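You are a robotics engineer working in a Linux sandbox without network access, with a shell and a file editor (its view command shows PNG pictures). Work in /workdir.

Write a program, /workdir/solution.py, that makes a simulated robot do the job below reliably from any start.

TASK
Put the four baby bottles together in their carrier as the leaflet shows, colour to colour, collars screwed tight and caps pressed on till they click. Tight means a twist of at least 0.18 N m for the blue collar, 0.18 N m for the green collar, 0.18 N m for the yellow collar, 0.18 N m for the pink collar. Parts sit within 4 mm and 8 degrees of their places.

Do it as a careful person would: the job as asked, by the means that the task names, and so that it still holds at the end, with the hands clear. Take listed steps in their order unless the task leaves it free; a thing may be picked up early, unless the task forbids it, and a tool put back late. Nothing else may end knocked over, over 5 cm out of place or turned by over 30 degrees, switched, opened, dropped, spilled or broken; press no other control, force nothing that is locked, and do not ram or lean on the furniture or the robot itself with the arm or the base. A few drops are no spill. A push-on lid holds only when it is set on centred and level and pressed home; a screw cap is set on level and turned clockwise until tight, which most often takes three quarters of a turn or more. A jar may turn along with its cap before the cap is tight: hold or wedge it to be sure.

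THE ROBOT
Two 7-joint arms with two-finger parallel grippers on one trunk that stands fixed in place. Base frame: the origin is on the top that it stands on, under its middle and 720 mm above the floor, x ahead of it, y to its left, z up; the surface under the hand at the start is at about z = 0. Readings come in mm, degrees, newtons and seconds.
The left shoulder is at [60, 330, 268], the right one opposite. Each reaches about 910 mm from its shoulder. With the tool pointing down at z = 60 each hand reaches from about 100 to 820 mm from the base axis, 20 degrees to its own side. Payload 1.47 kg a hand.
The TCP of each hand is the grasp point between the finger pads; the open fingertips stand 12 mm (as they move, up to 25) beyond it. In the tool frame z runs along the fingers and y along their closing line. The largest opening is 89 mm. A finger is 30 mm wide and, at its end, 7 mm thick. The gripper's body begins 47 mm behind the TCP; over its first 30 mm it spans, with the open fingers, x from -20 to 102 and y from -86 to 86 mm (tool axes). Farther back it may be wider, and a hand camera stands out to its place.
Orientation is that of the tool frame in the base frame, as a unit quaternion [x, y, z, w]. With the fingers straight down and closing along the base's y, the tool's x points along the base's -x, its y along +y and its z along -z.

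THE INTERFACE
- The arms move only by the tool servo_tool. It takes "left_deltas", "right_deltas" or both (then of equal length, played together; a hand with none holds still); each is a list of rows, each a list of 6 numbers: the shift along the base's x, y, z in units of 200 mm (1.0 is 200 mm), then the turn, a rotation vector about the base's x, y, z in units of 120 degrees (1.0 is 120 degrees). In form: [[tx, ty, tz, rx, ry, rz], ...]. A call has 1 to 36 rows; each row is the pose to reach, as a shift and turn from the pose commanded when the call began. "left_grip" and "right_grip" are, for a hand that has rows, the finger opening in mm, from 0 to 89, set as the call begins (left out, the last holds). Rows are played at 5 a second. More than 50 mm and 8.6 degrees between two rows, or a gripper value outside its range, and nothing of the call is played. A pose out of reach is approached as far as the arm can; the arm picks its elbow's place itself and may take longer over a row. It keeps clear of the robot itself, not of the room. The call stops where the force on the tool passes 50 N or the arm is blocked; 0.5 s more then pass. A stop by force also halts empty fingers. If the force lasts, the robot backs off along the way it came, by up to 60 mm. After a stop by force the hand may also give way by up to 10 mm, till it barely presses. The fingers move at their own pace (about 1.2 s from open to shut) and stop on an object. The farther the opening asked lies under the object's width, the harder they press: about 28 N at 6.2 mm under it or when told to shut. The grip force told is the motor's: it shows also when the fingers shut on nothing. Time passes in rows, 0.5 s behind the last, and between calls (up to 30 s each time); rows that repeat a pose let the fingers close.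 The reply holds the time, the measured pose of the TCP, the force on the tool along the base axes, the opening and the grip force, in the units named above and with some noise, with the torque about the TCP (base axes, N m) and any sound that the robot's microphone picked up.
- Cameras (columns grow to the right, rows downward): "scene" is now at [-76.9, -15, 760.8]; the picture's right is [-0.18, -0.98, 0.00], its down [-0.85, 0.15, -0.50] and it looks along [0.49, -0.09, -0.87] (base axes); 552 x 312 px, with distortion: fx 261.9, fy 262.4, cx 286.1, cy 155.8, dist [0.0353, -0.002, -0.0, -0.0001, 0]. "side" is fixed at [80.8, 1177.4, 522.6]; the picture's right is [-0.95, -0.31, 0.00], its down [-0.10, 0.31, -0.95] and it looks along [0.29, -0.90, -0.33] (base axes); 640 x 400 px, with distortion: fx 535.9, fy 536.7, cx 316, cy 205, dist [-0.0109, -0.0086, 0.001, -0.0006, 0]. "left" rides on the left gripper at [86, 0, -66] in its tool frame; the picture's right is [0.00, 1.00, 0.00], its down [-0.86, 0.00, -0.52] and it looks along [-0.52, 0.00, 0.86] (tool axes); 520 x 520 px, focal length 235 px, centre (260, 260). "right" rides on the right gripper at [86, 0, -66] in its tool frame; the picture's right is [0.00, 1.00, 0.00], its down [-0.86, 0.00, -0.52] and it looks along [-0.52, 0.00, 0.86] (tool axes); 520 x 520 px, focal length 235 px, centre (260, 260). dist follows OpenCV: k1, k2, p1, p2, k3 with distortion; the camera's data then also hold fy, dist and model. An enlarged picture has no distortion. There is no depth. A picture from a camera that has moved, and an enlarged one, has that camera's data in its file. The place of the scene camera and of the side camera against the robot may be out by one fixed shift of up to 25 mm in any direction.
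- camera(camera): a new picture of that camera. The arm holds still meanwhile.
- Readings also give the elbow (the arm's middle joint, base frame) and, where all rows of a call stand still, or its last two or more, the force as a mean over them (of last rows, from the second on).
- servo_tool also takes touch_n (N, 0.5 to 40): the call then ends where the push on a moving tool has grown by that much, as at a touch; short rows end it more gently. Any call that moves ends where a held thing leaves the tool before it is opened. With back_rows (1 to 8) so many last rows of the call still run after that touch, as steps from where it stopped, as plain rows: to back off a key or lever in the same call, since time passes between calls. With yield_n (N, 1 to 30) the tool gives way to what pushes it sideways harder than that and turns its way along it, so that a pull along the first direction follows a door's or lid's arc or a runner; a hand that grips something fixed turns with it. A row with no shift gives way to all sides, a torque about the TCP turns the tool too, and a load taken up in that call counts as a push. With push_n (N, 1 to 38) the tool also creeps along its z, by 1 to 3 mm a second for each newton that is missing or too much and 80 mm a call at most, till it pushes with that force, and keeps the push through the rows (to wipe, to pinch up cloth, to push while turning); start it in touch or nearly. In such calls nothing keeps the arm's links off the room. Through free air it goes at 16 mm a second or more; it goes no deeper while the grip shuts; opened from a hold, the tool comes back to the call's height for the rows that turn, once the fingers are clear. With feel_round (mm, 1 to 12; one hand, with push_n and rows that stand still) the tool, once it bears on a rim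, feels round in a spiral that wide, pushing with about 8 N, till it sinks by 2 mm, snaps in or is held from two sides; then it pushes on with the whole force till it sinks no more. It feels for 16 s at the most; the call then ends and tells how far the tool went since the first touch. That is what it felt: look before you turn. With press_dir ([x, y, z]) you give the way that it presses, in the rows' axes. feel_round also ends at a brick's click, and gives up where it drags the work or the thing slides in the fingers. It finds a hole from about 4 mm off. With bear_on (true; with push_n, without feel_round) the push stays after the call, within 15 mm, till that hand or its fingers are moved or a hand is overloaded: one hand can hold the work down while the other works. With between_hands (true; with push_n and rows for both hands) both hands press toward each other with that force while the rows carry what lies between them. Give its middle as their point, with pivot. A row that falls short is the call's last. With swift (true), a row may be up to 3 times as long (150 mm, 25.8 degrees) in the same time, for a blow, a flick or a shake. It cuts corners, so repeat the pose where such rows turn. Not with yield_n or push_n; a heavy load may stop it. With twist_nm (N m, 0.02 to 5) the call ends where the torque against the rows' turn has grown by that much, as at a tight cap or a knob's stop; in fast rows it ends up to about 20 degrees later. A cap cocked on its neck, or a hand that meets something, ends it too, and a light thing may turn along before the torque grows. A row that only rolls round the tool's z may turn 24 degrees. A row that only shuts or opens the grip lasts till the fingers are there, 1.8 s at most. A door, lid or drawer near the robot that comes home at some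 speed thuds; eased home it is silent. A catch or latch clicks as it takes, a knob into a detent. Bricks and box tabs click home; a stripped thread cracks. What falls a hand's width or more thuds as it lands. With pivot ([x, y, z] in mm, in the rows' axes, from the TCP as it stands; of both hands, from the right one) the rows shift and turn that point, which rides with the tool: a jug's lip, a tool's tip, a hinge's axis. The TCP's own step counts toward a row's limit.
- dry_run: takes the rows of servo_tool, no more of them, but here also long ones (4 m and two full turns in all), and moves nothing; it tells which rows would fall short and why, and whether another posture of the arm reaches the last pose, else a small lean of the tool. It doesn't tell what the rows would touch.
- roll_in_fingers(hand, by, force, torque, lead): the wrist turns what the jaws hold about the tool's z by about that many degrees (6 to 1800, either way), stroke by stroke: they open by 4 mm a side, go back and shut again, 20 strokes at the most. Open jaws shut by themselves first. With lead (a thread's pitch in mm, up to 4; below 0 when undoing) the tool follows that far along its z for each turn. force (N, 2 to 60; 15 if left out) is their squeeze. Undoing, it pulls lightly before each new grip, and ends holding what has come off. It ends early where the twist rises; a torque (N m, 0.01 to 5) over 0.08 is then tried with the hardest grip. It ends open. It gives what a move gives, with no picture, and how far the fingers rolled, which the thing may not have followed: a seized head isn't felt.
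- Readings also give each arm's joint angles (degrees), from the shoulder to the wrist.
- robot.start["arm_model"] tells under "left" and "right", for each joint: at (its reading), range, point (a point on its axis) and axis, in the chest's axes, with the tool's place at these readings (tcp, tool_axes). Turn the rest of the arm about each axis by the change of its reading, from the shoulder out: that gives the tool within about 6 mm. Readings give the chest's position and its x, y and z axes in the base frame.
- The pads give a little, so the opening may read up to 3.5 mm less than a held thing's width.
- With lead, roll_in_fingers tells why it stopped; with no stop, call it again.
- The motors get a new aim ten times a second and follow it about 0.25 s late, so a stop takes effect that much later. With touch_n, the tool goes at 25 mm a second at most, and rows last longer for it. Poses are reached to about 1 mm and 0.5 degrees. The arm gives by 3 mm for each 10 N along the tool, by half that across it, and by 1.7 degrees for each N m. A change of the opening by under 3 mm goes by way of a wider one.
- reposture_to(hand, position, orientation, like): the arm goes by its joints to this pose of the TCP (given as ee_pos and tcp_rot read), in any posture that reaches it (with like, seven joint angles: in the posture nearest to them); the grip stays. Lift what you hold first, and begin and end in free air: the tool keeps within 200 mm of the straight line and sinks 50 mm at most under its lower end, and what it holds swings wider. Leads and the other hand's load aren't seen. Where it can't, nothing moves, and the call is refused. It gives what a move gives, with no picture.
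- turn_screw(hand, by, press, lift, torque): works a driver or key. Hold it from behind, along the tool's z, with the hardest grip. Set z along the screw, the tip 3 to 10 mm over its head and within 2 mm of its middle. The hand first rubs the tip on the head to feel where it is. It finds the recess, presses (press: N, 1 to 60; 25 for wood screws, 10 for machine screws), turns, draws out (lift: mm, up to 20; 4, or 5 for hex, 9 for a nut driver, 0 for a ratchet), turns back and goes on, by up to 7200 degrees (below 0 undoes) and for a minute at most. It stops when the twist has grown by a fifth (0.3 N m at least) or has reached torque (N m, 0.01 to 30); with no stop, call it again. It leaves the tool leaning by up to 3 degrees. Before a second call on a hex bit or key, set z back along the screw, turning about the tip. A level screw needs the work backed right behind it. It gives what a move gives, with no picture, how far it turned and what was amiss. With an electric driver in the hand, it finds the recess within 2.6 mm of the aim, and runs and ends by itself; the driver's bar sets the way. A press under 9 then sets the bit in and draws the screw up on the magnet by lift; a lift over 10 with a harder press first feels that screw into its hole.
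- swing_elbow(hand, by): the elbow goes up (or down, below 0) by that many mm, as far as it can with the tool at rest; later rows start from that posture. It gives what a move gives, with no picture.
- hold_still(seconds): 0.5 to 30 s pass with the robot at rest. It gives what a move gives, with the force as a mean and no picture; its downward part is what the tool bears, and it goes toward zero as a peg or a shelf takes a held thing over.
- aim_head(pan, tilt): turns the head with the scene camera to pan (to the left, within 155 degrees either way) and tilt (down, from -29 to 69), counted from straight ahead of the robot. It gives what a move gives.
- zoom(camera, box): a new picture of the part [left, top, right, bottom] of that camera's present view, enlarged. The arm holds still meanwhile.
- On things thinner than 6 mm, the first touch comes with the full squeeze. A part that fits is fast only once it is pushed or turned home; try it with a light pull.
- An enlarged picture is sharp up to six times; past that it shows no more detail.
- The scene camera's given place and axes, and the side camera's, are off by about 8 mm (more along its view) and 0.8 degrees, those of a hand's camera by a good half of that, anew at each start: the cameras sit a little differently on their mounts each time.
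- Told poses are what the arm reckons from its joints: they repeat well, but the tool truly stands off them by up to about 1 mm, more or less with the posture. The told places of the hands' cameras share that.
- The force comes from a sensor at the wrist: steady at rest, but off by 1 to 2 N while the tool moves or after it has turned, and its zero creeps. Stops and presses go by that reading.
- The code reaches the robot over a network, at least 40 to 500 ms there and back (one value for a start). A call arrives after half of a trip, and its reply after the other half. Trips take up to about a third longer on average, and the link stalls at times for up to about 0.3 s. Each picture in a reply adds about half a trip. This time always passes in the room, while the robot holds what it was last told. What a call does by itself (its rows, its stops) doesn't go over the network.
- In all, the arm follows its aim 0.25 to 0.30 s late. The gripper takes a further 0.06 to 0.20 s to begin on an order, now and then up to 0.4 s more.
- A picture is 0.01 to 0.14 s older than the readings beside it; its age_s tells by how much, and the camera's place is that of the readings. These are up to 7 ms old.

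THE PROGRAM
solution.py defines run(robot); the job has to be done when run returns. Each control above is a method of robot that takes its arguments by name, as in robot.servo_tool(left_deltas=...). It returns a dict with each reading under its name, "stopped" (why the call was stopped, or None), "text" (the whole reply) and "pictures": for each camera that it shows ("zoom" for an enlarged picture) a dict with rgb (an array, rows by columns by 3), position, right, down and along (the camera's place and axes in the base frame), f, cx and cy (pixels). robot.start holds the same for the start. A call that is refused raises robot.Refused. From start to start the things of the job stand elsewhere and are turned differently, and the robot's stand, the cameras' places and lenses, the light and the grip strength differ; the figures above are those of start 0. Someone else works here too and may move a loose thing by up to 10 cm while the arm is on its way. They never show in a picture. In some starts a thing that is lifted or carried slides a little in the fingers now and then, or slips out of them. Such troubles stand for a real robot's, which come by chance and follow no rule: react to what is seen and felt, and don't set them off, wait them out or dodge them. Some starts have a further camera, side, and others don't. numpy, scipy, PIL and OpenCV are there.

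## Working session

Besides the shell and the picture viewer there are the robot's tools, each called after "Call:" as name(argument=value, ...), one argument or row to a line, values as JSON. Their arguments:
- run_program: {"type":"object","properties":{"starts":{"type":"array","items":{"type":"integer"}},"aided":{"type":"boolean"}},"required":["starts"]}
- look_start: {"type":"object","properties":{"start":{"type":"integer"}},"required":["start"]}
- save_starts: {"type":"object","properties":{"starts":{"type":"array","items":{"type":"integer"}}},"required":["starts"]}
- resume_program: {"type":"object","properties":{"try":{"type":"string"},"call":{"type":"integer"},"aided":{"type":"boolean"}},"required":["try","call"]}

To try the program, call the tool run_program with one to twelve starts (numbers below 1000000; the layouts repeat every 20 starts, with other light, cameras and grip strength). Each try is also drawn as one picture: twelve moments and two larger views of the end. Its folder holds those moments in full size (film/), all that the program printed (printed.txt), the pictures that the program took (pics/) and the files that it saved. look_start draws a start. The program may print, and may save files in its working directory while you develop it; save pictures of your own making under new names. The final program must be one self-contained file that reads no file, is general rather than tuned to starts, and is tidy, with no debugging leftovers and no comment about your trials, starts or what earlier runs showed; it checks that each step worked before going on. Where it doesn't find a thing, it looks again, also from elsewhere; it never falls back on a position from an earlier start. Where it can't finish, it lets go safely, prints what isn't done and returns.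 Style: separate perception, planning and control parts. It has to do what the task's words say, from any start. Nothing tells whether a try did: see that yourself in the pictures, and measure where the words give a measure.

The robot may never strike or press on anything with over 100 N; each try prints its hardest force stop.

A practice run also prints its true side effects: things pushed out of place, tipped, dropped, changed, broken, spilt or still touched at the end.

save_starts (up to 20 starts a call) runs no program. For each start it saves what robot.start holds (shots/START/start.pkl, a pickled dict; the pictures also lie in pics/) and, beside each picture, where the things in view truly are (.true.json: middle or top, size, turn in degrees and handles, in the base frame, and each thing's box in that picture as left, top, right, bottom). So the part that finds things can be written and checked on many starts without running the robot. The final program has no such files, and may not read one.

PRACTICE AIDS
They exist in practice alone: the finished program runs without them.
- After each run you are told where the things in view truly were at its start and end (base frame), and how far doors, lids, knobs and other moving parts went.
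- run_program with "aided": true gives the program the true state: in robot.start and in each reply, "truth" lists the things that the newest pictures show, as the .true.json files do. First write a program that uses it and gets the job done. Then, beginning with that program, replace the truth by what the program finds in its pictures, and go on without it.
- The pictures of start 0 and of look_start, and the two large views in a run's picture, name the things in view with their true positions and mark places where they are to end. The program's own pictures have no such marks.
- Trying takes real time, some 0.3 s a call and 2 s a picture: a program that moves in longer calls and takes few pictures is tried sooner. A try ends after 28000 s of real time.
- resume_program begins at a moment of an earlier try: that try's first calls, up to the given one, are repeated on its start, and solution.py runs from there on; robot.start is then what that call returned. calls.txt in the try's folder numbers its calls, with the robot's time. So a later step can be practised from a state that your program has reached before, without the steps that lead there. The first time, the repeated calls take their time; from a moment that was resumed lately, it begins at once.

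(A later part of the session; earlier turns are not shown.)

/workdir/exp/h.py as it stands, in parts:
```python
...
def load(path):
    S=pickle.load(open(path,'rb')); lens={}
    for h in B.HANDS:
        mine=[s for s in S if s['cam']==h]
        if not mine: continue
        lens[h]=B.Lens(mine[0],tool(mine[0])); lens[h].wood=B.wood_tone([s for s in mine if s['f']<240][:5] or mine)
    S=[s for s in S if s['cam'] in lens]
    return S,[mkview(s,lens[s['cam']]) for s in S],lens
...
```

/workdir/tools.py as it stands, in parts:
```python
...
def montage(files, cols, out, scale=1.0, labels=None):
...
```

```bash
cd /workdir && python - <<'E'
import pickle,numpy as np
st=pickle.load(open('shots/14/start.pkl','rb'))
print({k:(v if k not in('pictures','arm_model','truth','text') else '..') for k,v in st.items()})
for i in range(0,20,3):
    s=pickle.load(open(f'shots/{i}/start.pkl','rb')); print(i,s['chest position'],s['arm_model']['left']['point'][0],s['arm_model']['right']['axis'][0],s['arm_model']['right']['axis'][6],s['left_ee_pos'],s['right_ee_pos'],list(s['pictures']))
E
grep -h -i "snap\|stopped\|short" runs/0*/printed.txt | cut -c1-400 | sort | uniq | shuf -n 9 --random-source=built.py; ls runs/011_start14 runs/011_start14/film; head -5 runs/011_start14/calls.txt | cut -c1-200
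```

```text
{'stopped': None, 'text': '..', 'clock': 0.0, 'left_ee_pos': [461.4, 39.5, 229.4], 'left_tcp_rot': [0.004, 1.0, 0.0, 0.002], 'left_contact_force': [0.0, 0.0, 0.0], 'left_moment': [0.0, 0.0, 0.0], 'left_gripper_width': 88.8, 'left_gripper_force': 0.1, 'left_joint angles': [21.4, 5.0, 15.0, 111.1, -1.5, 64.0, -143.4], 'left_elbow': [126.0, 290.0, 556.2], 'right_ee_pos': [368.7, -279.6, 358.4], 'right_tcp_rot': [0.0, 1.0, 0.001, 0.001], 'right_contact_force': [0.0, 0.0, 0.0], 'right_moment': [0.0, 0.0, 0.0], 'right_gripper_width': 88.8, 'right_gripper_force': 0.0, 'right_joint angles': [73.0, -47.5, -38.8, 122.7, -27.7, 96.7, -139.2], 'right_elbow': [37.0, -520.1, 495.9], 'chest position': [0.0, -0.0, 267.9], 'chest axes': [[1.0, 0.0004, 0.0], [-0.0004, 1.0, 0.0], [0.0, 0.0, 1.0]], 'head pan, tilt': [-12.7, 59.7], 'pictures': '..', 'arm_model': '..'}
0 [0.0, 0.2, 268.1] [60.0, 330.0, 0.0] [0.0, 0.0, 1.0] [-0.0001, -0.001, -1.0] [378.6, 100.6, 351.9] [344.7, -185.5, 356.8] ['scene', 'right', 'left', 'side']
3 [0.1, -0.0, 267.8] [60.0, 330.0, 0.0] [0.0, 0.0, 1.0] [0.0014, 0.0016, -1.0] [438.7, 147.5, 263.2] [437.4, -248.4, 266.6] ['scene', 'right', 'left', 'side']
6 [-0.0, -0.0, 268.1] [60.0, 330.0, 0.0] [0.0, 0.0, 1.0] [0.0016, -0.0013, -1.0] [462.8, -11.2, 327.0] [341.5, -461.5, 279.4] ['scene', 'right', 'left', 'side']
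9 [0.1, -0.1, 268.2] [60.0, 330.0, 0.0] [0.0, 0.0, 1.0] [-0.0003, -0.0001, -1.0] [448.6, 114.4, 265.8] [424.1, -184.5, 274.1] ['scene', 'right', 'left', 'side']
12 [0.1, 0.3, 267.8] [60.0, 330.0, 0.0] [0.0, 0.0, 1.0] [-0.0005, 0.0008, -1.0] [368.9, 130.5, 343.8] [432.5, -162.6, 265.7] ['scene', 'right', 'left', 'side']
15 [-0.1, -0.1, 268.1] [60.0, 330.0, 0.0] [0.0, 0.0, 1.0] [0.0015, -0.0005, -1.0] [422.6, 188.0, 250.4] [411.5, -213.1, 255.6] ['scene', 'right', 'left', 'side']
18 [0.1, -0.0, 267.9] [60.0, 330.0, 0.0] [0.0, 0.0, 1.0] [0.0002, 0.0001, -1.0] [423.7, 185.4, 300.2] [348.2, -179.1, 352.8] ['scene', 'right', 'left', 'side']
[58.7] move right [356.7, 55.7, 339.6] F [-2.8, -1.4, 3.5] M [-0.27, -0.26, -0.28] w 88.8 0.0 q [150, -99, -52, 127, -80, 84, -170] stopped in row 5 (left hand): the force on the tool passed its limit at 54 N (the readings are from after the stop) (hand on the other arm); the commanded pose is now the measured one ['stops so far: 1, the hardest at 54 N', 'stopped in row 5 (left hand): the force on
(60, 183, 36) {'stopped': None, 'text': "left hand would fall short: row 8, 9, 10, 11, 12, 13, 14, 15 (row 8: the arm would meet the robot's body; short by 24.0 mm and 0.0 degrees; no clear posture reaches the last pose from here; it does with the tool turned by [15.0, 0.0, 0.0] degrees about the base axes)", 'left hand would fall short': "row 8, 9, 10, 11, 12, 13, 14, 15 (row 8: the arm would mee
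[135.0] move right [380.7, -28.8, 113.9] F [-0.1, -1.7, 0.6] M [-0.14, 0.15, 0.02] w 48.1 24.1 q7 67.6 stopped in row 3 (right hand): the torque grew by the amount asked; the commanded pose is now the measured one ['stopped in row 3 (right hand): the torque grew by the amount asked; the commanded pose is now the measured one']
[132.5] move right [377.5, -28.6, 113.2] F [0.4, -0.9, -1.0] M [-0.07, 0.19, 0.02] w 48.1 23.8 q7 51.1 stopped in row 3 (right hand): the torque grew by the amount asked; the commanded pose is now the measured one ['stopped in row 3 (right hand): the torque grew by the amount asked; the commanded pose is now the measured one']
[86.7] move right [373.4, -29.4, 135.6] F [0.3, -0.6, 0.4] M [0.03, 0.08, -0.01] w 49.6 26.8 q7 -136.6 stopped in row 8 (right hand): the force on the tool changed by as much as was asked; the commanded pose now lies on the row's line, as far along as the tool got ["stopped in row 8 (right hand): the force on the tool changed by as much as was asked; the commanded pose now lies on the row's line, 
[39.3] move right [347.2, -88.6, 332.4] F [-2.0, 0.9, 2.6] M [-0.34, -0.23, -0.22] w 88.8 0.1 q [142, -116, -36, 136, -71, 106, -175] None ['right hand out of reach, approached as far as the arm can: row 1 (row 1: joint 2, 7 at its end (1 is at the shoulder); short by 21.0 mm and 0.0 degrees)']
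(164, 382, 36) {'stopped': None, 'text': "left hand would fall short: row 10, 11, 12, 13, 14, 15 (row 10: the arm would meet the robot's body; short by 23.0 mm and 0.0 degrees; no clear posture reaches the last pose from here; it does with the tool turned by [-15.0, 0.0, 0.0] degrees about the base axes)", 'left hand would fall short': "row 10, 11, 12, 13, 14, 15 (row 10: the arm would meet the ro
(200, 380, 36) {'stopped': None, 'text': 'left hand would fall short: row 13, 14, 15 (row 13: joint 2, 4 at its end (1 is at the shoulder); short by 6.0 mm and 0.0 degrees; another posture of the arm reaches the last pose)', 'left hand would fall short': 'row 13, 14, 15 (row 13: joint 2, 4 at its end (1 is at the shoulder); short by 6.0 mm and 0.0 degrees; another posture of the arm reaches the la
[136.2] move right [381.2, -28.7, 114.1] F [0.5, -0.9, 1.0] M [-0.16, 0.19, 0.01] w 48.1 23.8 q7 72.5 stopped in row 3 (right hand): the torque grew by the amount asked; the commanded pose is now the measured one ['stopped in row 3 (right hand): the torque grew by the amount asked; the commanded pose is now the measured one']
runs/011_start14:
cal.pkl
calls.txt
film
film.png
pics
printed.txt
shots.pkl
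solution.py

runs/011_start14/film:
00_0s.png
01_8s.png
02_8s.png
03_13s.png
04_13s.png
05_19s.png
06_19s.png
07_24s.png
08_24s.png
09_31s.png
10_31s.png
11_34s.png
1 2.1 s servo_tool
2 2.6 s camera
3 3.3 s zoom
4 3.9 s camera
5 4.5 s zoom
```

```bash
cd /workdir && python - <<'E'
import tools,glob
f=['shots/14/pics/000_scene.png']+glob.glob('shots/14/pics/*side.png')[:1]+[sorted(glob.glob('runs/011_start14/pics/*left*.png'))[2]]
print(f); tools.montage(f,3,'view/a.png')
E
```

```text
['shots/14/pics/000_scene.png', 'shots/14/pics/000_side.png', 'runs/011_start14/pics/008_left.png']
```

View /workdir/view/a.png

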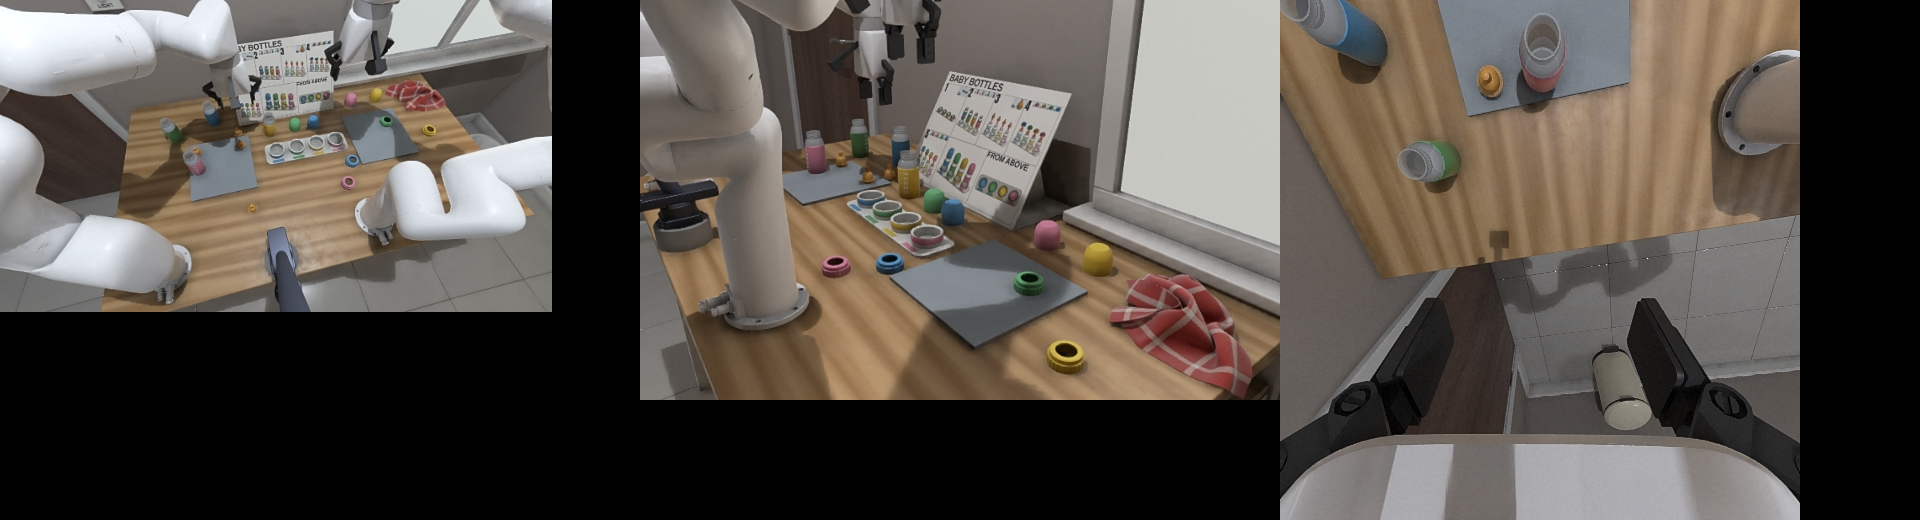

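```bash
cd /workdir && ls -la . src exp && cat build.sh && cat src/a_models.py
```

```text
.:
total 144
drwxr-xr-x  9 agent agent  4096 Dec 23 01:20 .
drwxr-xr-x 22 root  root   4096 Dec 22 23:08 ..
-rwxr-xr-x  1 agent agent   225 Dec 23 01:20 build.sh
-rw-r--r--  1 agent agent 40751 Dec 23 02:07 built.py
drwxr-xr-x  2 agent agent  4096 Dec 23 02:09 exp
-rw-r--r--  1 agent agent 52183 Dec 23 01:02 layouts.pkl
drwxr-xr-x  2 agent agent  4096 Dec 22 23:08 pics
drwxr-xr-x 26 agent agent  4096 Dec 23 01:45 runs
drwxr-xr-x 22 agent agent  4096 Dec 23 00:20 shots
-rw-r--r--  1 agent agent  5321 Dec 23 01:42 solution.py
drwxr-xr-x  2 agent agent  4096 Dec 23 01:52 src
drwxr-xr-x  3 agent agent  4096 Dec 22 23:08 start0
-rw-r--r--  1 agent agent  1992 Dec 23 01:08 tools.py
drwxr-xr-x  2 agent agent  4096 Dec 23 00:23 view

exp:
total 148
drwxr-xr-x 2 agent agent 4096 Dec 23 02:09 .
drwxr-xr-x 9 agent agent 4096 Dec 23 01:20 ..
-rw-r--r-- 1 agent agent 2964 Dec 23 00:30 ba.py
-rw-r--r-- 1 agent agent  998 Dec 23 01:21 cal.py
-rw-r--r-- 1 agent agent 2382 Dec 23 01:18 col.py
-rw-r--r-- 1 agent agent  683 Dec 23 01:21 dbg.py
-rw-r--r-- 1 agent agent 1685 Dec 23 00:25 e1.py
-rw-r--r-- 1 agent agent 2045 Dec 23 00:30 e2.py
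-rw-r--r-- 1 agent agent  711 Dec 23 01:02 e3.py
-rw-r--r-- 1 agent agent 2486 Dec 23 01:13 e4.py
-rw-r--r-- 1 agent agent 1861 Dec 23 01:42 e5.py
-rw-r--r-- 1 agent agent 1809 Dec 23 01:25 fing.py
-rw-r--r-- 1 agent agent  619 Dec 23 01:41 fingers_class.txt
-rw-r--r-- 1 agent agent 2571 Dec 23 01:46 h.py
-rw-r--r-- 1 agent agent 1688 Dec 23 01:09 kin.py
-rw-r--r-- 1 agent agent 3460 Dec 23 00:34 lib.py
-rw-r--r-- 1 agent agent 1211 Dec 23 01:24 modes.py
-rw-r--r-- 1 agent agent 2796 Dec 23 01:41 prof.py
-rw-r--r-- 1 agent agent 2498 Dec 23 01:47 prof2.py
-rw-r--r-- 1 agent agent 1233 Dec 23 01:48 prof3.py
-rw-r--r-- 1 agent agent  904 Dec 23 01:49 prof4.py
-rw-r--r-- 1 agent agent 1203 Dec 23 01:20 shape0.py
-rw-r--r-- 1 agent agent 1165 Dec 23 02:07 t_find.py
-rw-r--r-- 1 agent agent  189 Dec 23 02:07 tf.sh
-rw-r--r-- 1 agent agent  362 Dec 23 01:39 v1.py
-rw-r--r-- 1 agent agent 1021 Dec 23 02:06 v10.py
-rw-r--r-- 1 agent agent  593 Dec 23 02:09 v11.py
-rw-r--r-- 1 agent agent  373 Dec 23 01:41 v2.py
-rw-r--r-- 1 agent agent  413 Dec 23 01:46 v3.py
-rw-r--r-- 1 agent agent  275 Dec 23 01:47 v4.py
-rw-r--r-- 1 agent agent  598 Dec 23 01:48 v5.py
-rw-r--r-- 1 agent agent  179 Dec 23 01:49 v5b.py
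-rw-r--r-- 1 agent agent  610 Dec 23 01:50 v6.py
-rw-r--r-- 1 agent agent  985 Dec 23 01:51 v7.py
-rw-r--r-- 1 agent agent  652 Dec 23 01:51 v8.py
-rw-r--r-- 1 agent agent  619 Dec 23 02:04 v9.py
-rw-r--r-- 1 agent agent 2944 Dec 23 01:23 wellfit.py

src:
total 56
drwxr-xr-x 2 agent agent  4096 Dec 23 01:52 .
drwxr-xr-x 9 agent agent  4096 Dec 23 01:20 ..
-rw-r--r-- 1 agent agent 16320 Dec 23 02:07 a_models.py
-rw-r--r-- 1 agent agent 10091 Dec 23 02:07 b_fit.py
-rw-r--r-- 1 agent agent  6072 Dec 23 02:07 c_find.py
-rw-r--r-- 1 agent agent  7548 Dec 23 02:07 d_find.py
-rw-r--r-- 1 agent agent   728 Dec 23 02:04 shapes.txt
#!/bin/bash
cd /workdir
python - <<'PY'
import glob
t=''.join(open(f).read() for f in sorted(glob.glob('src/[a-z]_*.py')))
t=t.replace('#SHAPES\n',open('src/shapes.txt').read())
open('built.py','w').write(t.rstrip()+'\n')
PY
"""Assemble four baby bottles in their carrier: bottles, teats, collars, caps.

Sections: models of the things, perception, planning, control, the job.
Lengths are in mm, angles in degrees, places in the robot's base frame.
"""
from dataclasses import dataclass, field, replace
from functools import cache, cached_property

import cv2
import numpy as np
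from scipy import ndimage
from scipy.spatial.transform import Rotation

# ======================================================================================
# Models of the things
# ======================================================================================

UP = np.array([0.0, 0.0, 1.0])
HANDS = ("left", "right")
COLOURS = ("blue", "green", "yellow", "pink")
PAINTS = COLOURS + ("amber",)
GLASS, HOLE, UNPAINTED = len(PAINTS), len(PAINTS) + 1, -1


def unit(v):
    v = np.asarray(v, float)
    return v / np.maximum(np.linalg.norm(v, axis=-1, keepdims=True), 1e-9)


def angle_between(a, b):
    return float(np.degrees(np.arccos(np.clip(unit(a) @ unit(b), -1, 1))))


def about(axis, degrees):
    """Rotation matrix for a turn about an axis."""
    return Rotation.from_rotvec(unit(axis) * np.radians(degrees)).as_matrix()


def swing(a, b):
    """The smallest rotation that takes direction a to direction b."""
    axis = np.cross(a, b)
    if np.linalg.norm(axis) < 1e-6:
        axis = np.cross(a, np.eye(3)[np.argmin(np.abs(a))])
    return about(axis, angle_between(a, b))


def heading(degrees):
    return np.array([np.cos(np.radians(degrees)), np.sin(np.radians(degrees)), 0.0])


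def box_distance(points, low, high):
    """Signed distance from points to an axis-aligned box."""
    out = np.maximum(np.asarray(low) - points, points - np.asarray(high))
    return np.linalg.norm(np.maximum(out, 0), axis=-1) + np.minimum(out.max(-1), 0)


@dataclass
class Edges:
    """Points on the edges that a camera should see of a body.

    inward leads from each point onto the painted side, where paint names one."""
    points: np.ndarray
    tangents: np.ndarray
    inward: np.ndarray
    paint: np.ndarray

    def __getitem__(self, keep):
        return Edges(self.points[keep], self.tangents[keep], self.inward[keep], self.paint[keep])

    def moved(self, frame, origin):
        return Edges(self.points @ frame.T + origin, self.tangents @ frame.T, self.inward @ frame.T, self.paint)

    @staticmethod
    def join(pieces):
        return Edges(*(np.concatenate([getattr(p, name) for p in pieces])
                       for name in ("points", "tangents", "inward", "paint")))

    @staticmethod
    def line(start, end, spacing, inward=UP, paint=UNPAINTED):
        run = np.subtract(end, start)
        count = max(2, int(np.linalg.norm(run) / spacing))
        return Edges(start + np.outer((np.arange(count) + 0.5) / count, run), np.tile(unit(run), (count, 1)),
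                     np.tile(inward, (count, 1)), np.full(count, paint))

    @staticmethod
    def polygon(corners, spacing, paint):
        return Edges.join([Edges.line(a, b, spacing, unit(corners.mean(0) - (a + b) / 2), paint)
                           for a, b in zip(corners, np.roll(corners, -1, 0))])

    @staticmethod
    def circle(radius, height, spacing):
        count = max(8, int(2 * np.pi * radius / spacing))
        turn = (np.arange(count) + 0.5) * 2 * np.pi / count
        out = np.stack([np.cos(turn), np.sin(turn), np.zeros(count)], 1)
        return Edges(radius * out + height * UP, np.cross(UP, out), -out, np.full(count, UNPAINTED))


class Shape:
    """A body of revolution, given by (radius, height) pairs from its foot to its top."""

    def __init__(self, profile, painted=None, top_bore=0.0, foot_bore=0.0, bare=UNPAINTED):
        self.profile = np.array([(foot_bore, 0.0), *profile, (top_bore, profile[-1][1])], float)
        self.radius, self.height = self.profile.max(0)
        self.painted = painted or (0.0, self.height)
        self.steps = np.diff(self.profile, axis=0)
        self.normals = unit(self.steps[:, ::-1] * [1, -1])
        middles = self.profile[:-1, 1] + self.steps[:, 1] / 2
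        self.coloured = (middles >= self.painted[0]) & (middles <= self.painted[1])
        self.heights = self.profile[1:-1, 1] + 1e-4 * np.arange(len(profile))
        self.bare = bare
        self.sight_steps = np.geomspace(1.5, self.height + self.radius, 16)

    def radius_at(self, z):
        return np.interp(z, self.heights, self.profile[1:-1, 0])

    def contains(self, points, span=None, skin=0.5):
        low, high = span or (0.0, self.height)
        z = points[..., 2]
        inside = np.hypot(points[..., 0], points[..., 1]) < self.radius_at(z) - skin
        return inside & (z > low + skin) & (z < high - skin)

    def distance(self, points):
        """Signed distance from points, in the shape's frame, to its solid."""
        flat = np.stack([np.hypot(points[:, 0], points[:, 1]), points[:, 2]], -1)
        starts = self.profile[:-1].copy()
        steps = self.steps.copy()
        starts[0, 0], steps[0, 0], steps[-1, 0] = 0.0, self.profile[1, 0], -self.profile[-2, 0]
        offset = flat[:, None] - starts
        along = np.clip((offset * steps).sum(-1) / (steps * steps).sum(-1), 0, 1)
        gap = np.linalg.norm(offset - along[..., None] * steps, axis=-1).min(1)
        return np.where(self.contains(points, skin=0.0), -gap, gap)

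    def surface(self, around=12, spacing=10.0):
        """Points spread over the outside."""
        z = np.union1d(self.heights, np.arange(0, self.height, spacing))
        ring = np.array([heading(a) for a in np.arange(around) * 360 / around])
        return (self.radius_at(z)[:, None, None] * ring + z[:, None, None] * UP).reshape(-1, 3)

    def edges(self, eye, paint, spacing):
        """Outlines and creases as seen from eye, in the shape's frame."""
        edges = Edges.join([self._circles(eye, paint, spacing), self._flanks(eye, paint, spacing)])
        sight = unit(eye - edges.points)[:, None] * self.sight_steps[:, None]
        hidden = self.contains(edges.points[:, None] + sight).any(1)
        backed = self.contains(edges.points[:, None] - sight, self.painted).any(1)
        if self.coloured.all():
            hole = np.abs(np.hypot(*edges.points[:, :2].T)[:, None] - self.profile[[0, -1], 0]).min(1) < 0.01
            edges.paint = np.select([hole, backed], [HOLE, UNPAINTED], edges.paint)
        else:
            rim = np.abs(edges.points[:, 2, None] - self.painted).min(1) < 0.01
            end_on = abs(unit(eye - self.height / 2 * UP)[2]) > 0.97
            edges.paint = np.where((backed & ~rim) | (end_on & (edges.paint == paint)), UNPAINTED, edges.paint)
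        return edges[~hidden]

    @cache
    def _rings(self, spacing):
        """Points round every corner of the profile, with the faces below and above each."""
        rings = [(j, Edges.circle(r, z, spacing)) for j, (r, z) in enumerate(self.profile) if r > 0]
        corner = np.concatenate([np.full(len(ring.points), j) for j, ring in rings])
        return Edges.join([ring for _, ring in rings]), np.clip([corner - 1, corner], 0, len(self.steps) - 1)

    def _circles(self, eye, paint, spacing):
        rings, faces = self._rings(spacing)
        out, sight = -rings.inward, unit(eye - rings.points)
        normals = self.normals[faces]
        lit = normals[..., 0] * (out * sight).sum(1) + normals[..., 1] * sight[:, 2] > 0.03
        (ar, az), (br, bz) = normals.transpose(0, 2, 1)
        coloured = self.coloured[faces]
        free = faces[0] == faces[1]
        sharp = free | (ar * br + az * bz < 0.88) | (coloured[0] != coloured[1])
        outline = (lit[0] != lit[1]) & (ar * bz - az * br > 0)
        shown = lit & ~(free & [faces[0] == 0, faces[0] != 0])
        tinted = shown & coloured
        from_below = np.where(tinted.any(0), tinted[0], shown[0])
        step = unit(np.where(from_below[:, None], -self.steps[faces[0]], self.steps[faces[1]]))
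        paints = np.select([tinted[0] != tinted[1], outline], [paint, self.bare], UNPAINTED)
        return Edges(rings.points, rings.tangents, step[:, :1] * out + step[:, 1:] * UP,
                     paints)[(lit.all(0) & sharp) | outline]

    @cache
    def _meridian(self, spacing):
        """Points along the profile and the face that each lies on."""
        counts = np.round(np.linalg.norm(self.steps, axis=1) / spacing).astype(int)
        faces = np.repeat(np.arange(len(counts)), counts)
        along = np.concatenate([(np.arange(n) + 0.5) / max(n, 1) for n in counts])
        return self.profile[faces] + along[:, None] * self.steps[faces], faces

    def _flanks(self, eye, paint, spacing):
        places, faces = self._meridian(spacing)
        graze = ((places - [0, eye[2]]) * self.normals[faces]).sum(1)
        span = self.normals[faces, 0] * np.hypot(eye[0], eye[1])
        keep = np.tile(np.nonzero(np.abs(graze) < span)[0], 2)
        places, faces = places[keep], faces[keep]
        turn = np.arctan2(eye[1], eye[0]) + np.repeat([-1, 1], len(keep) // 2) * np.arccos(graze[keep] / span[keep])
        out = np.stack([np.cos(turn), np.sin(turn), 0 * turn], 1)
        points, tangents, inward = (flat[:, :1] * out + flat[:, 1:] * UP
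                                    for flat in (places, unit(self.steps[faces]), -self.normals[faces]))
        return Edges(points, tangents, inward, np.where(self.coloured[faces], paint, self.bare))


#SHAPES


@dataclass(eq=False)
class Part:
    """A bottle, teat, collar or cap: where the middle of its foot is and where its axis points."""
    kind: str
    colour: str
    origin: np.ndarray
    axis: np.ndarray = field(default_factory=UP.copy)

    @property
    def name(self):
        return "teat" if self.kind == "teat" else f"{self.colour} {self.kind}"

    @property
    def shape(self):
        return SHAPES[self.kind]

    @cached_property
    def frame(self):
        return swing(UP, self.axis)

    @property
    def middle(self):
        return self.at(self.shape.height / 2)

    @property
    def size(self):
        return np.hypot(self.shape.radius, self.shape.height / 2)

    @property
    def tilt(self):
        return angle_between(self.axis, UP)

    @property
    def lowest(self):
        r, z = self.shape.profile.T
        return self.origin[2] + (z * self.axis[2] - r * np.hypot(*self.axis[:2])).min()

    def at(self, height):
        return self.origin + height * self.axis

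    def moved(self, rotation, shift):
        return replace(self, origin=rotation @ self.origin + shift, axis=rotation @ self.axis)

    def reversed(self):
        """The part end for end, with its paint in the same place."""
        return replace(self, origin=self.at(sum(self.shape.painted)), axis=-self.axis)

    def surface(self):
        return self.shape.surface() @ self.frame.T + self.origin

    def contains(self, points):
        return self.shape.contains((points - self.origin) @ self.frame)

    def distance(self, points):
        return self.shape.distance((points - self.origin) @ self.frame)

    def edges(self, eye, spacing):
        frame = self.frame
        return self.shape.edges((eye - self.origin) @ frame, PAINTS.index(self.colour), spacing).moved(frame, self.origin)


@dataclass(eq=False)
class Carrier:
    """The plate with its row of wells; its x runs along the row, its y toward the labels."""
    origin: np.ndarray
    frame: np.ndarray
    colours: tuple

    FLOOR = 8.0
    PITCH = 80.0
    PLATE = np.array([[-165.0, -42.0, 0.0], [165.0, 48.0, 8.0]])
    LABEL = np.array([[-21.8, 34.1, 8.1], [21.8, 34.1, 8.1], [21.8, 44.8, 8.1], [-21.8, 44.8, 8.1]])
    BORE = (26.4, 20.0)
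    size = 175.0

    @property
    def middle(self):
        return self.origin + self.FLOOR * UP

    def _slot(self, colour):
        return np.array([(self.colours.index(colour) - 1.5) * self.PITCH, 0.0, self.FLOOR])

    def well(self, colour):
        """The middle of that well's floor."""
        return self.origin + self.frame @ self._slot(colour)

    def moved(self, rotation, shift):
        return replace(self, origin=rotation @ self.origin + shift, frame=rotation @ self.frame)

    def _from_nearest_well(self, points):
        local = (points - self.origin) @ self.frame - self.FLOOR * UP
        local[..., 0] -= (np.clip(np.round(local[..., 0] / self.PITCH + 1.5), 0, 3) - 1.5) * self.PITCH
        return local

    def contains(self, points):
        return WELL.contains(self._from_nearest_well(points))

    def distance(self, points):
        plate = box_distance((points - self.origin) @ self.frame, *self.PLATE)
        return np.minimum(plate, WELL.distance(self._from_nearest_well(points)))

    def edges(self, eye, spacing):
        local = (eye - self.origin) @ self.frame
        pieces = []
        for colour in self.colours:
            slot, paint = self._slot(colour), PAINTS.index(colour)
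            ring = WELL.edges(local - slot, paint, spacing)
            pieces.append(ring[ring.paint != UNPAINTED].moved(np.eye(3), slot))
            pieces.append(Edges.polygon(self.LABEL + [slot[0], 0, 0], spacing, paint))
        edges = Edges.join(pieces).moved(self.frame, self.origin)
        bores = [Edges.circle(*self.BORE, spacing).moved(self.frame, self.well(colour)) for colour in self.colours]
        return Edges.join([edges[~blocked(edges.points, eye, [self])], *bores])


@dataclass(eq=False)
class Leaflet:
    """The leaflet on its stand, with the wall and the window behind it.

    origin is the middle of its foot; x leads to the wall."""
    origin: np.ndarray
    frame: np.ndarray

    HALF_WIDTH = 210.0
    SLOPE = np.array([np.sin(np.radians(28)), 0.0, np.cos(np.radians(28))])
    BOXES = (((190, -2e3, -1e3), (2e3, 2e3, 2e3)), ((160, -2e3, 0), (2e3, -230, 2e3)), ((112, -2e3, 0), (2e3, -230, 40)))

    @property
    def middle(self):
        return self.origin

    def moved(self, rotation, shift):
        return replace(self, origin=rotation @ self.origin + shift, frame=rotation @ self.frame)

    def distance(self, points):
        local = (points - self.origin) @ self.frame
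        block = box_distance(local, (0, -self.HALF_WIDTH, -50), (400, self.HALF_WIDTH, 280))
        board = np.maximum(block, local @ np.cross(self.SLOPE, [0, 1, 0]))
        return np.min([board] + [box_distance(local, *box) for box in self.BOXES], axis=0)

    def edges(self, eye, spacing):
        corners = np.outer([-1, 1], [0, self.HALF_WIDTH, 0])
        lines = [Edges.line(*corners, 2 * spacing)] + [Edges.line(c, c + 250 * self.SLOPE, 2 * spacing) for c in corners]
        return Edges.join(lines).moved(self.frame, self.origin)


def blocked(points, eye, bodies):
    """Which of the points the bodies hide from eye."""
    hidden = np.zeros(len(points), bool)
    sight = unit(eye - points)
    for body in bodies:
        nearest = ((body.middle - points) * sight).sum(1)
        passing = np.linalg.norm(points + nearest[:, None] * sight - body.middle, axis=1)
        ask = (passing < body.size) & (nearest > -body.size) & ~hidden
        if ask.any():
            start = np.maximum(nearest[ask] - body.size, 2.0)
            along = start[:, None] + np.linspace(0, min(2 * body.size, 130), 28)
            hidden[ask] = body.contains(points[ask, None] + along[..., None] * sight[ask, None]).any(1)
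    return hidden


def finger_reach(opening):
    """How far the fingertips stand beyond the TCP: they swing forward as they close."""
    return 12 + np.sqrt(55 ** 2 - (35.465 - (88.9 - opening) / 2) ** 2) - 42.04


def gripper_boxes(opening):
    """The hand as boxes (low corner, high corner) in the tool frame."""
    pad, tip = opening / 2, finger_reach(opening)
    elbow = 66 + 0.23 * opening
    finger = [((-15, pad, tip - 10), (15, pad + 7, tip)),
              ((-15, pad, tip - 38), (15, pad + 13.5, tip - 10)),
              ((-17, pad + 2, tip - 56), (17, pad + 21, tip - 38)),
              ((-19, 15, tip - 66), (19, (pad + 21 + elbow) / 2, tip - 52)),
              ((-19, 15, tip - 96), (19, elbow, tip - 66))]
    mirrored = [((lo[0], -hi[1], lo[2]), (hi[0], -lo[1], hi[2])) for lo, hi in finger]
    body = [((-22, -50, -75), (22, 50, -47)), ((-37, -50, -150), (37, 50, -75)),
            ((-56, -30, -122), (-37, 30, -83)), ((37, -24, -135), (108, 24, -62))]
    return np.array(finger + mirrored + body, float)
```

```bash
cd /workdir && cat src/shapes.txt && cat src/b_fit.py
```

```text
SHAPES = {
    "bottle": Shape([(23.5, 0), (25.5, 3), (25.5, 76.5), (24.0, 76.5), (24.0, 79), (22.6, 84), (17.0, 93.5), (17.2, 110)],
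                    painted=(0, 76.5), top_bore=15.3, foot_bore=20.5, bare=GLASS),
    "teat": Shape([(12.1, 0), (14.5, 3), (14.5, 7), (17.5, 7), (17.5, 10), (13.2, 10), (13.2, 19), (11.6, 24), (8.8, 27.3),
                   (5.7, 29.3), (4.9, 35), (5.7, 38.5), (5.0, 41.3), (1.5, 43.7)]),
    "collar": Shape([(24.7, 0), (24.7, 12), (21.6, 12), (21.6, 17.9), (20.5, 19)], top_bore=14.4, foot_bore=20.0),
    "cap": Shape([(24.8, 0), (24.9, 26.4), (22.2, 38), (16.0, 46)], foot_bore=22.0),
}
WELL = Shape([(31.0, 0), (31.0, 8.3), (31.0, 19.1), (31.0, 22)], painted=(8.3, 19.1), top_bore=28.4)

# ======================================================================================
# Perception
# ======================================================================================


def soft_step(x, width):
    return np.clip(0.5 + x / (2 * width), 0, 1)


def tones(rgb):
    """Log brightness, redness and yellowness of each pixel."""
    r, g, b = np.log(cv2.GaussianBlur(rgb.astype(np.float32), (0, 0), 0.6) + 6).transpose(2, 0, 1)
    return np.dstack([(r + g + b) / 3, r - g, (r + g) / 2 - b])


def wood_tone(pictures):
    """The table's colour in a camera's pictures, against which all other colours are judged."""
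    chroma = np.concatenate([tones(p["rgb"])[:300:3, ::3, 1:].reshape(-1, 2) for p in pictures])
    red, yellow = chroma.T
    return np.median(chroma[(red > 0.1) & (red < 0.55) & (yellow > 0.25) & (yellow < 0.95)], 0)


def paint_shares(tone):
    """How surely each pixel has each paint or is glass, from its hue against the wood's; last, its lightness."""
    light, red, yellow = tone.transpose(2, 0, 1)
    off_grey = red - 0.52 * yellow
    rich = soft_step(yellow - 0.19, 0.1)
    reddish = soft_step(red - 0.17 * yellow + 0.005, 0.04)
    return np.dstack([
        soft_step(-0.6 * red - 0.8 * yellow - 0.69, 0.13) * soft_step(-yellow - 0.5, 0.08),
        soft_step(-off_grey - 0.22, 0.12) * soft_step(yellow + 0.5, 0.08) * soft_step(-red - 0.2, 0.06),
        rich * (1 - reddish) * soft_step(red + 0.25, 0.05),
        soft_step(off_grey - 0.19, 0.1) * soft_step(-yellow - 0.02, 0.07),
        rich * reddish * soft_step(0.12 + 0.3 * yellow - red, 0.05),
        soft_step(-yellow - 0.22, 0.08) * soft_step(yellow + 0.85, 0.1) * soft_step(0.16 - np.abs(off_grey), 0.05),
        light / 0.6]).astype(np.float32)


def camera_axes(picture):
    return Rotation.from_matrix(np.array([picture["right"], picture["down"], picture["along"]]).T).as_matrix()


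class Lens:
    """One hand's camera: how it rides on the tool, how far it is off that, and its colour cast."""

    def __init__(self, picture, tool):
        position, rotation = tool
        self.place = (np.array(picture["position"]) - position) @ rotation
        self.axes = rotation.T @ camera_axes(picture)
        self.error = np.zeros(6)
        self.wood = wood_tone([picture])

    def on(self, tool):
        """The camera's place and axes for a pose of the tool."""
        position, rotation = tool
        eye = position + rotation @ (self.place + self.axes @ self.error[:3])
        return eye, rotation @ self.axes @ Rotation.from_rotvec(self.error[3:]).as_matrix()


class View:
    """A picture from a hand camera, with the means to go between it and the room."""

    def __init__(self, picture, lens, tcp, opening):
        self.picture, self.lens, self.opening = picture, lens, opening
        self.tool = (np.array(tcp, float), camera_axes(picture) @ lens.axes.T)
        self.focal = picture["f"]
        self.centre = np.array([picture["cx"], picture["cy"]]) - 0.5
        self.extent = np.array(picture["rgb"].shape[1::-1])
        self.recolour()
        self.remount()

    def recolour(self):
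        """Take over the lens's present colour cast."""
        self.tones = tones(self.picture["rgb"])
        self.tones[..., 1:] -= self.lens.wood
        self.paints = paint_shares(self.tones)

    def remount(self):
        """Take over the lens's present correction."""
        self.eye, self.axes = self.lens.on(self.tool)
        self.open = self._unobstructed()

    def _unobstructed(self):
        mask = np.ones(self.extent[::-1], np.uint8)
        position, rotation = self.tool
        pick = np.array(np.meshgrid([0, 1], [0, 1], [0, 1])).reshape(3, -1).T
        for low, high in gripper_boxes(self.opening)[:-3]:
            corners = np.where(pick, high + 0.7, low - 0.7) @ rotation.T + position
            if self.depth(corners).min() > 3:
                hull = cv2.convexHull(np.clip(self.project(corners), -2e4, 2e4).astype(np.int32))
                cv2.fillConvexPoly(mask, hull, 0)
        return mask

    def depth(self, points):
        return (points - self.eye) @ self.axes[:, 2]

    def project(self, points):
        local = (points - self.eye) @ self.axes
        depth = local[..., 2:]
        return np.where(depth > 1, self.centre + self.focal * local[..., :2] / np.maximum(depth, 1), -1e4)

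    def sample(self, image, pixels, smooth=True):
        grid = pixels.reshape(-1, pixels.shape[-2], 2).astype(np.float32)
        mode = cv2.INTER_LINEAR if smooth else cv2.INTER_NEAREST
        return cv2.remap(image, grid, None, mode).reshape(pixels.shape[:-1] + image.shape[2:])

    def sees(self, points):
        return self.sample(self.open, self.project(points), smooth=False) > 0


@dataclass
class Scan:
    """How much like each predicted edge the picture looks, at a row of offsets across it."""
    view: View
    points: np.ndarray
    gradients: np.ndarray
    offsets: np.ndarray
    response: np.ndarray
    paint: np.ndarray
    contrast: np.ndarray
    inside: np.ndarray

    REACH = 9
    BAND = 2


def scan_edges(view, body, others, step):
    """Search the picture across the body's visible edges, in steps of so many mm."""
    distance = np.linalg.norm(body.middle - view.eye)
    if view.depth(body.middle) < 0.3 * distance:
        return None
    reliance = np.clip(step, 0.3, 1.0)
    step = max(step, 0.6 * view.depth(body.middle) / view.focal)
    edges = body.edges(view.eye, float(np.clip(np.round(2.5 * step), 2.5, 5.0)))
    edges = edges[view.sees(edges.points)]
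    edges = edges[~blocked(edges.points, view.eye, others)]
    if len(edges.points) < 8:
        return None
    pixels = view.project(edges.points)
    across = unit(view.project(edges.points + 0.1 * edges.tangents) - pixels)[:, ::-1] * [1, -1]
    inward = ((view.project(edges.points + 0.1 * edges.inward) - pixels) * across).sum(1)
    across *= np.where(inward > 0, -1, 1)[:, None]
    local = (edges.points - view.eye) @ view.axes
    gradients = np.c_[across, -(across * local[:, :2]).sum(1) / local[:, 2]] @ view.axes.T
    ticks = np.arange(-Scan.REACH - Scan.BAND, Scan.REACH + Scan.BAND + 1) * step
    line = pixels[:, None] + (across * view.focal / local[:, 2:])[:, None] * ticks[:, None]

    def jump(values):
        count, band = 2 * Scan.REACH + 1, Scan.BAND
        return sum(values[:, k:k + count] - values[:, band + 1 + k:band + 1 + k + count] for k in range(band)) / band

    painted = (edges.paint != UNPAINTED) & (edges.paint != GLASS)
    share = np.take_along_axis(view.sample(view.paints, line), edges.paint[:, None, None], 2)[..., 0]
    contrast = np.clip(jump(share), -1, 1) * painted[:, None]
    change = np.linalg.norm(jump(view.sample(view.tones, line)) * [1.0, 2.0, 1.6], axis=2)
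    change = change / (change + 0.1 + 0.15 * min(step, 1.0))
    inside = ndimage.uniform_filter1d(share, 3, axis=1)[:, :2 * Scan.REACH + 1].clip(0, 1)
    trust = painted[:, None] * reliance
    response = trust * (change * (0.25 + 0.75 * inside) + 0.8 * contrast) + (1 - trust) * 0.7 * change
    clear = ndimage.minimum_filter1d(view.sample(view.open, line, smooth=False), 2 * Scan.BAND + 1, axis=1)
    response = np.maximum(response, 0) * clear[:, Scan.BAND:-Scan.BAND]
    return Scan(view, edges.points, gradients, ticks[Scan.BAND:-Scan.BAND], response, edges.paint, contrast, inside)


def match_edges(scan, expected, window):
    """The offset of the best edge near the expected one, and the weight it deserves."""
    step = scan.offsets[1] - scan.offsets[0]
    nearness = np.exp(-0.5 * ((scan.offsets - expected[:, None]) / (window * step)) ** 2)
    padded = np.pad(scan.response, ((0, 0), (1, 1)), constant_values=np.inf)
    peaks = (scan.response >= padded[:, :-2]) & (scan.response > padded[:, 2:])
    rating = scan.response * peaks * nearness
    best = np.clip(rating.argmax(1), 1, len(scan.offsets) - 2)
    rows = np.arange(len(best))
    before, peak, after = (scan.response[rows, best + k] for k in (-1, 0, 1))
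    found = scan.offsets[best] + step * np.clip(0.5 * (after - before) / (2 * peak - before - after + 1e-6), -1, 1)
    weight = np.minimum(rating[rows, best], 0.8) / (1 + ((found - expected) / (0.5 * window * step)) ** 2)
    return found, weight / (2.5 * step) ** 2


def solve_edges(scans, jacobians, stiffness, pull):
    """The small motion that lays the predicted edges on the seen ones, against a Gaussian prior."""
    motion = np.zeros(len(pull))
    for window in (7, 5, 3.5, 2.5, 2, 2):
        normal, target = stiffness.copy(), stiffness @ pull
        for scan, jacobian in zip(scans, jacobians):
            found, weight = match_edges(scan, jacobian @ motion, window)
            normal += (jacobian.T * weight) @ jacobian
            target += (jacobian.T * weight) @ found
        motion = np.linalg.solve(normal, target)
    return motion


def motion_jacobian(scan, pivot):
    return np.c_[scan.gradients, np.cross(scan.points - pivot, scan.gradients)]


def looseness(shift, turn, frame=np.eye(3)):
    """A prior's stiffness from how far (mm, degrees) a body may be off along and about frame's axes."""
    stiffness = np.zeros((6, 6))
    stiffness[:3, :3] = frame / np.broadcast_to(shift, 3) ** 2 @ frame.T
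    stiffness[3:, 3:] = frame / np.radians(np.broadcast_to(turn, 3)) ** 2 @ frame.T
    return stiffness


def nudged(body, motion):
    """The body after a small shift and a turn about its middle."""
    rotation = Rotation.from_rotvec(motion[3:]).as_matrix()
    return body.moved(rotation, body.middle + motion[:3] - rotation @ body.middle)


def fit_body(views, body, others, stiffness, steps):
    """Move the body till its edges lie on those in the pictures, searching ever more finely."""
    total = np.zeros(6)
    for step in steps:
        scans = [s for s in (scan_edges(v, body, others, step) for v in views) if s]
        if not scans:
            break
        motion = solve_edges(scans, [motion_jacobian(s, body.middle) for s in scans], stiffness, -total)
        body = nudged(body, motion)
        total += motion
    return body
```

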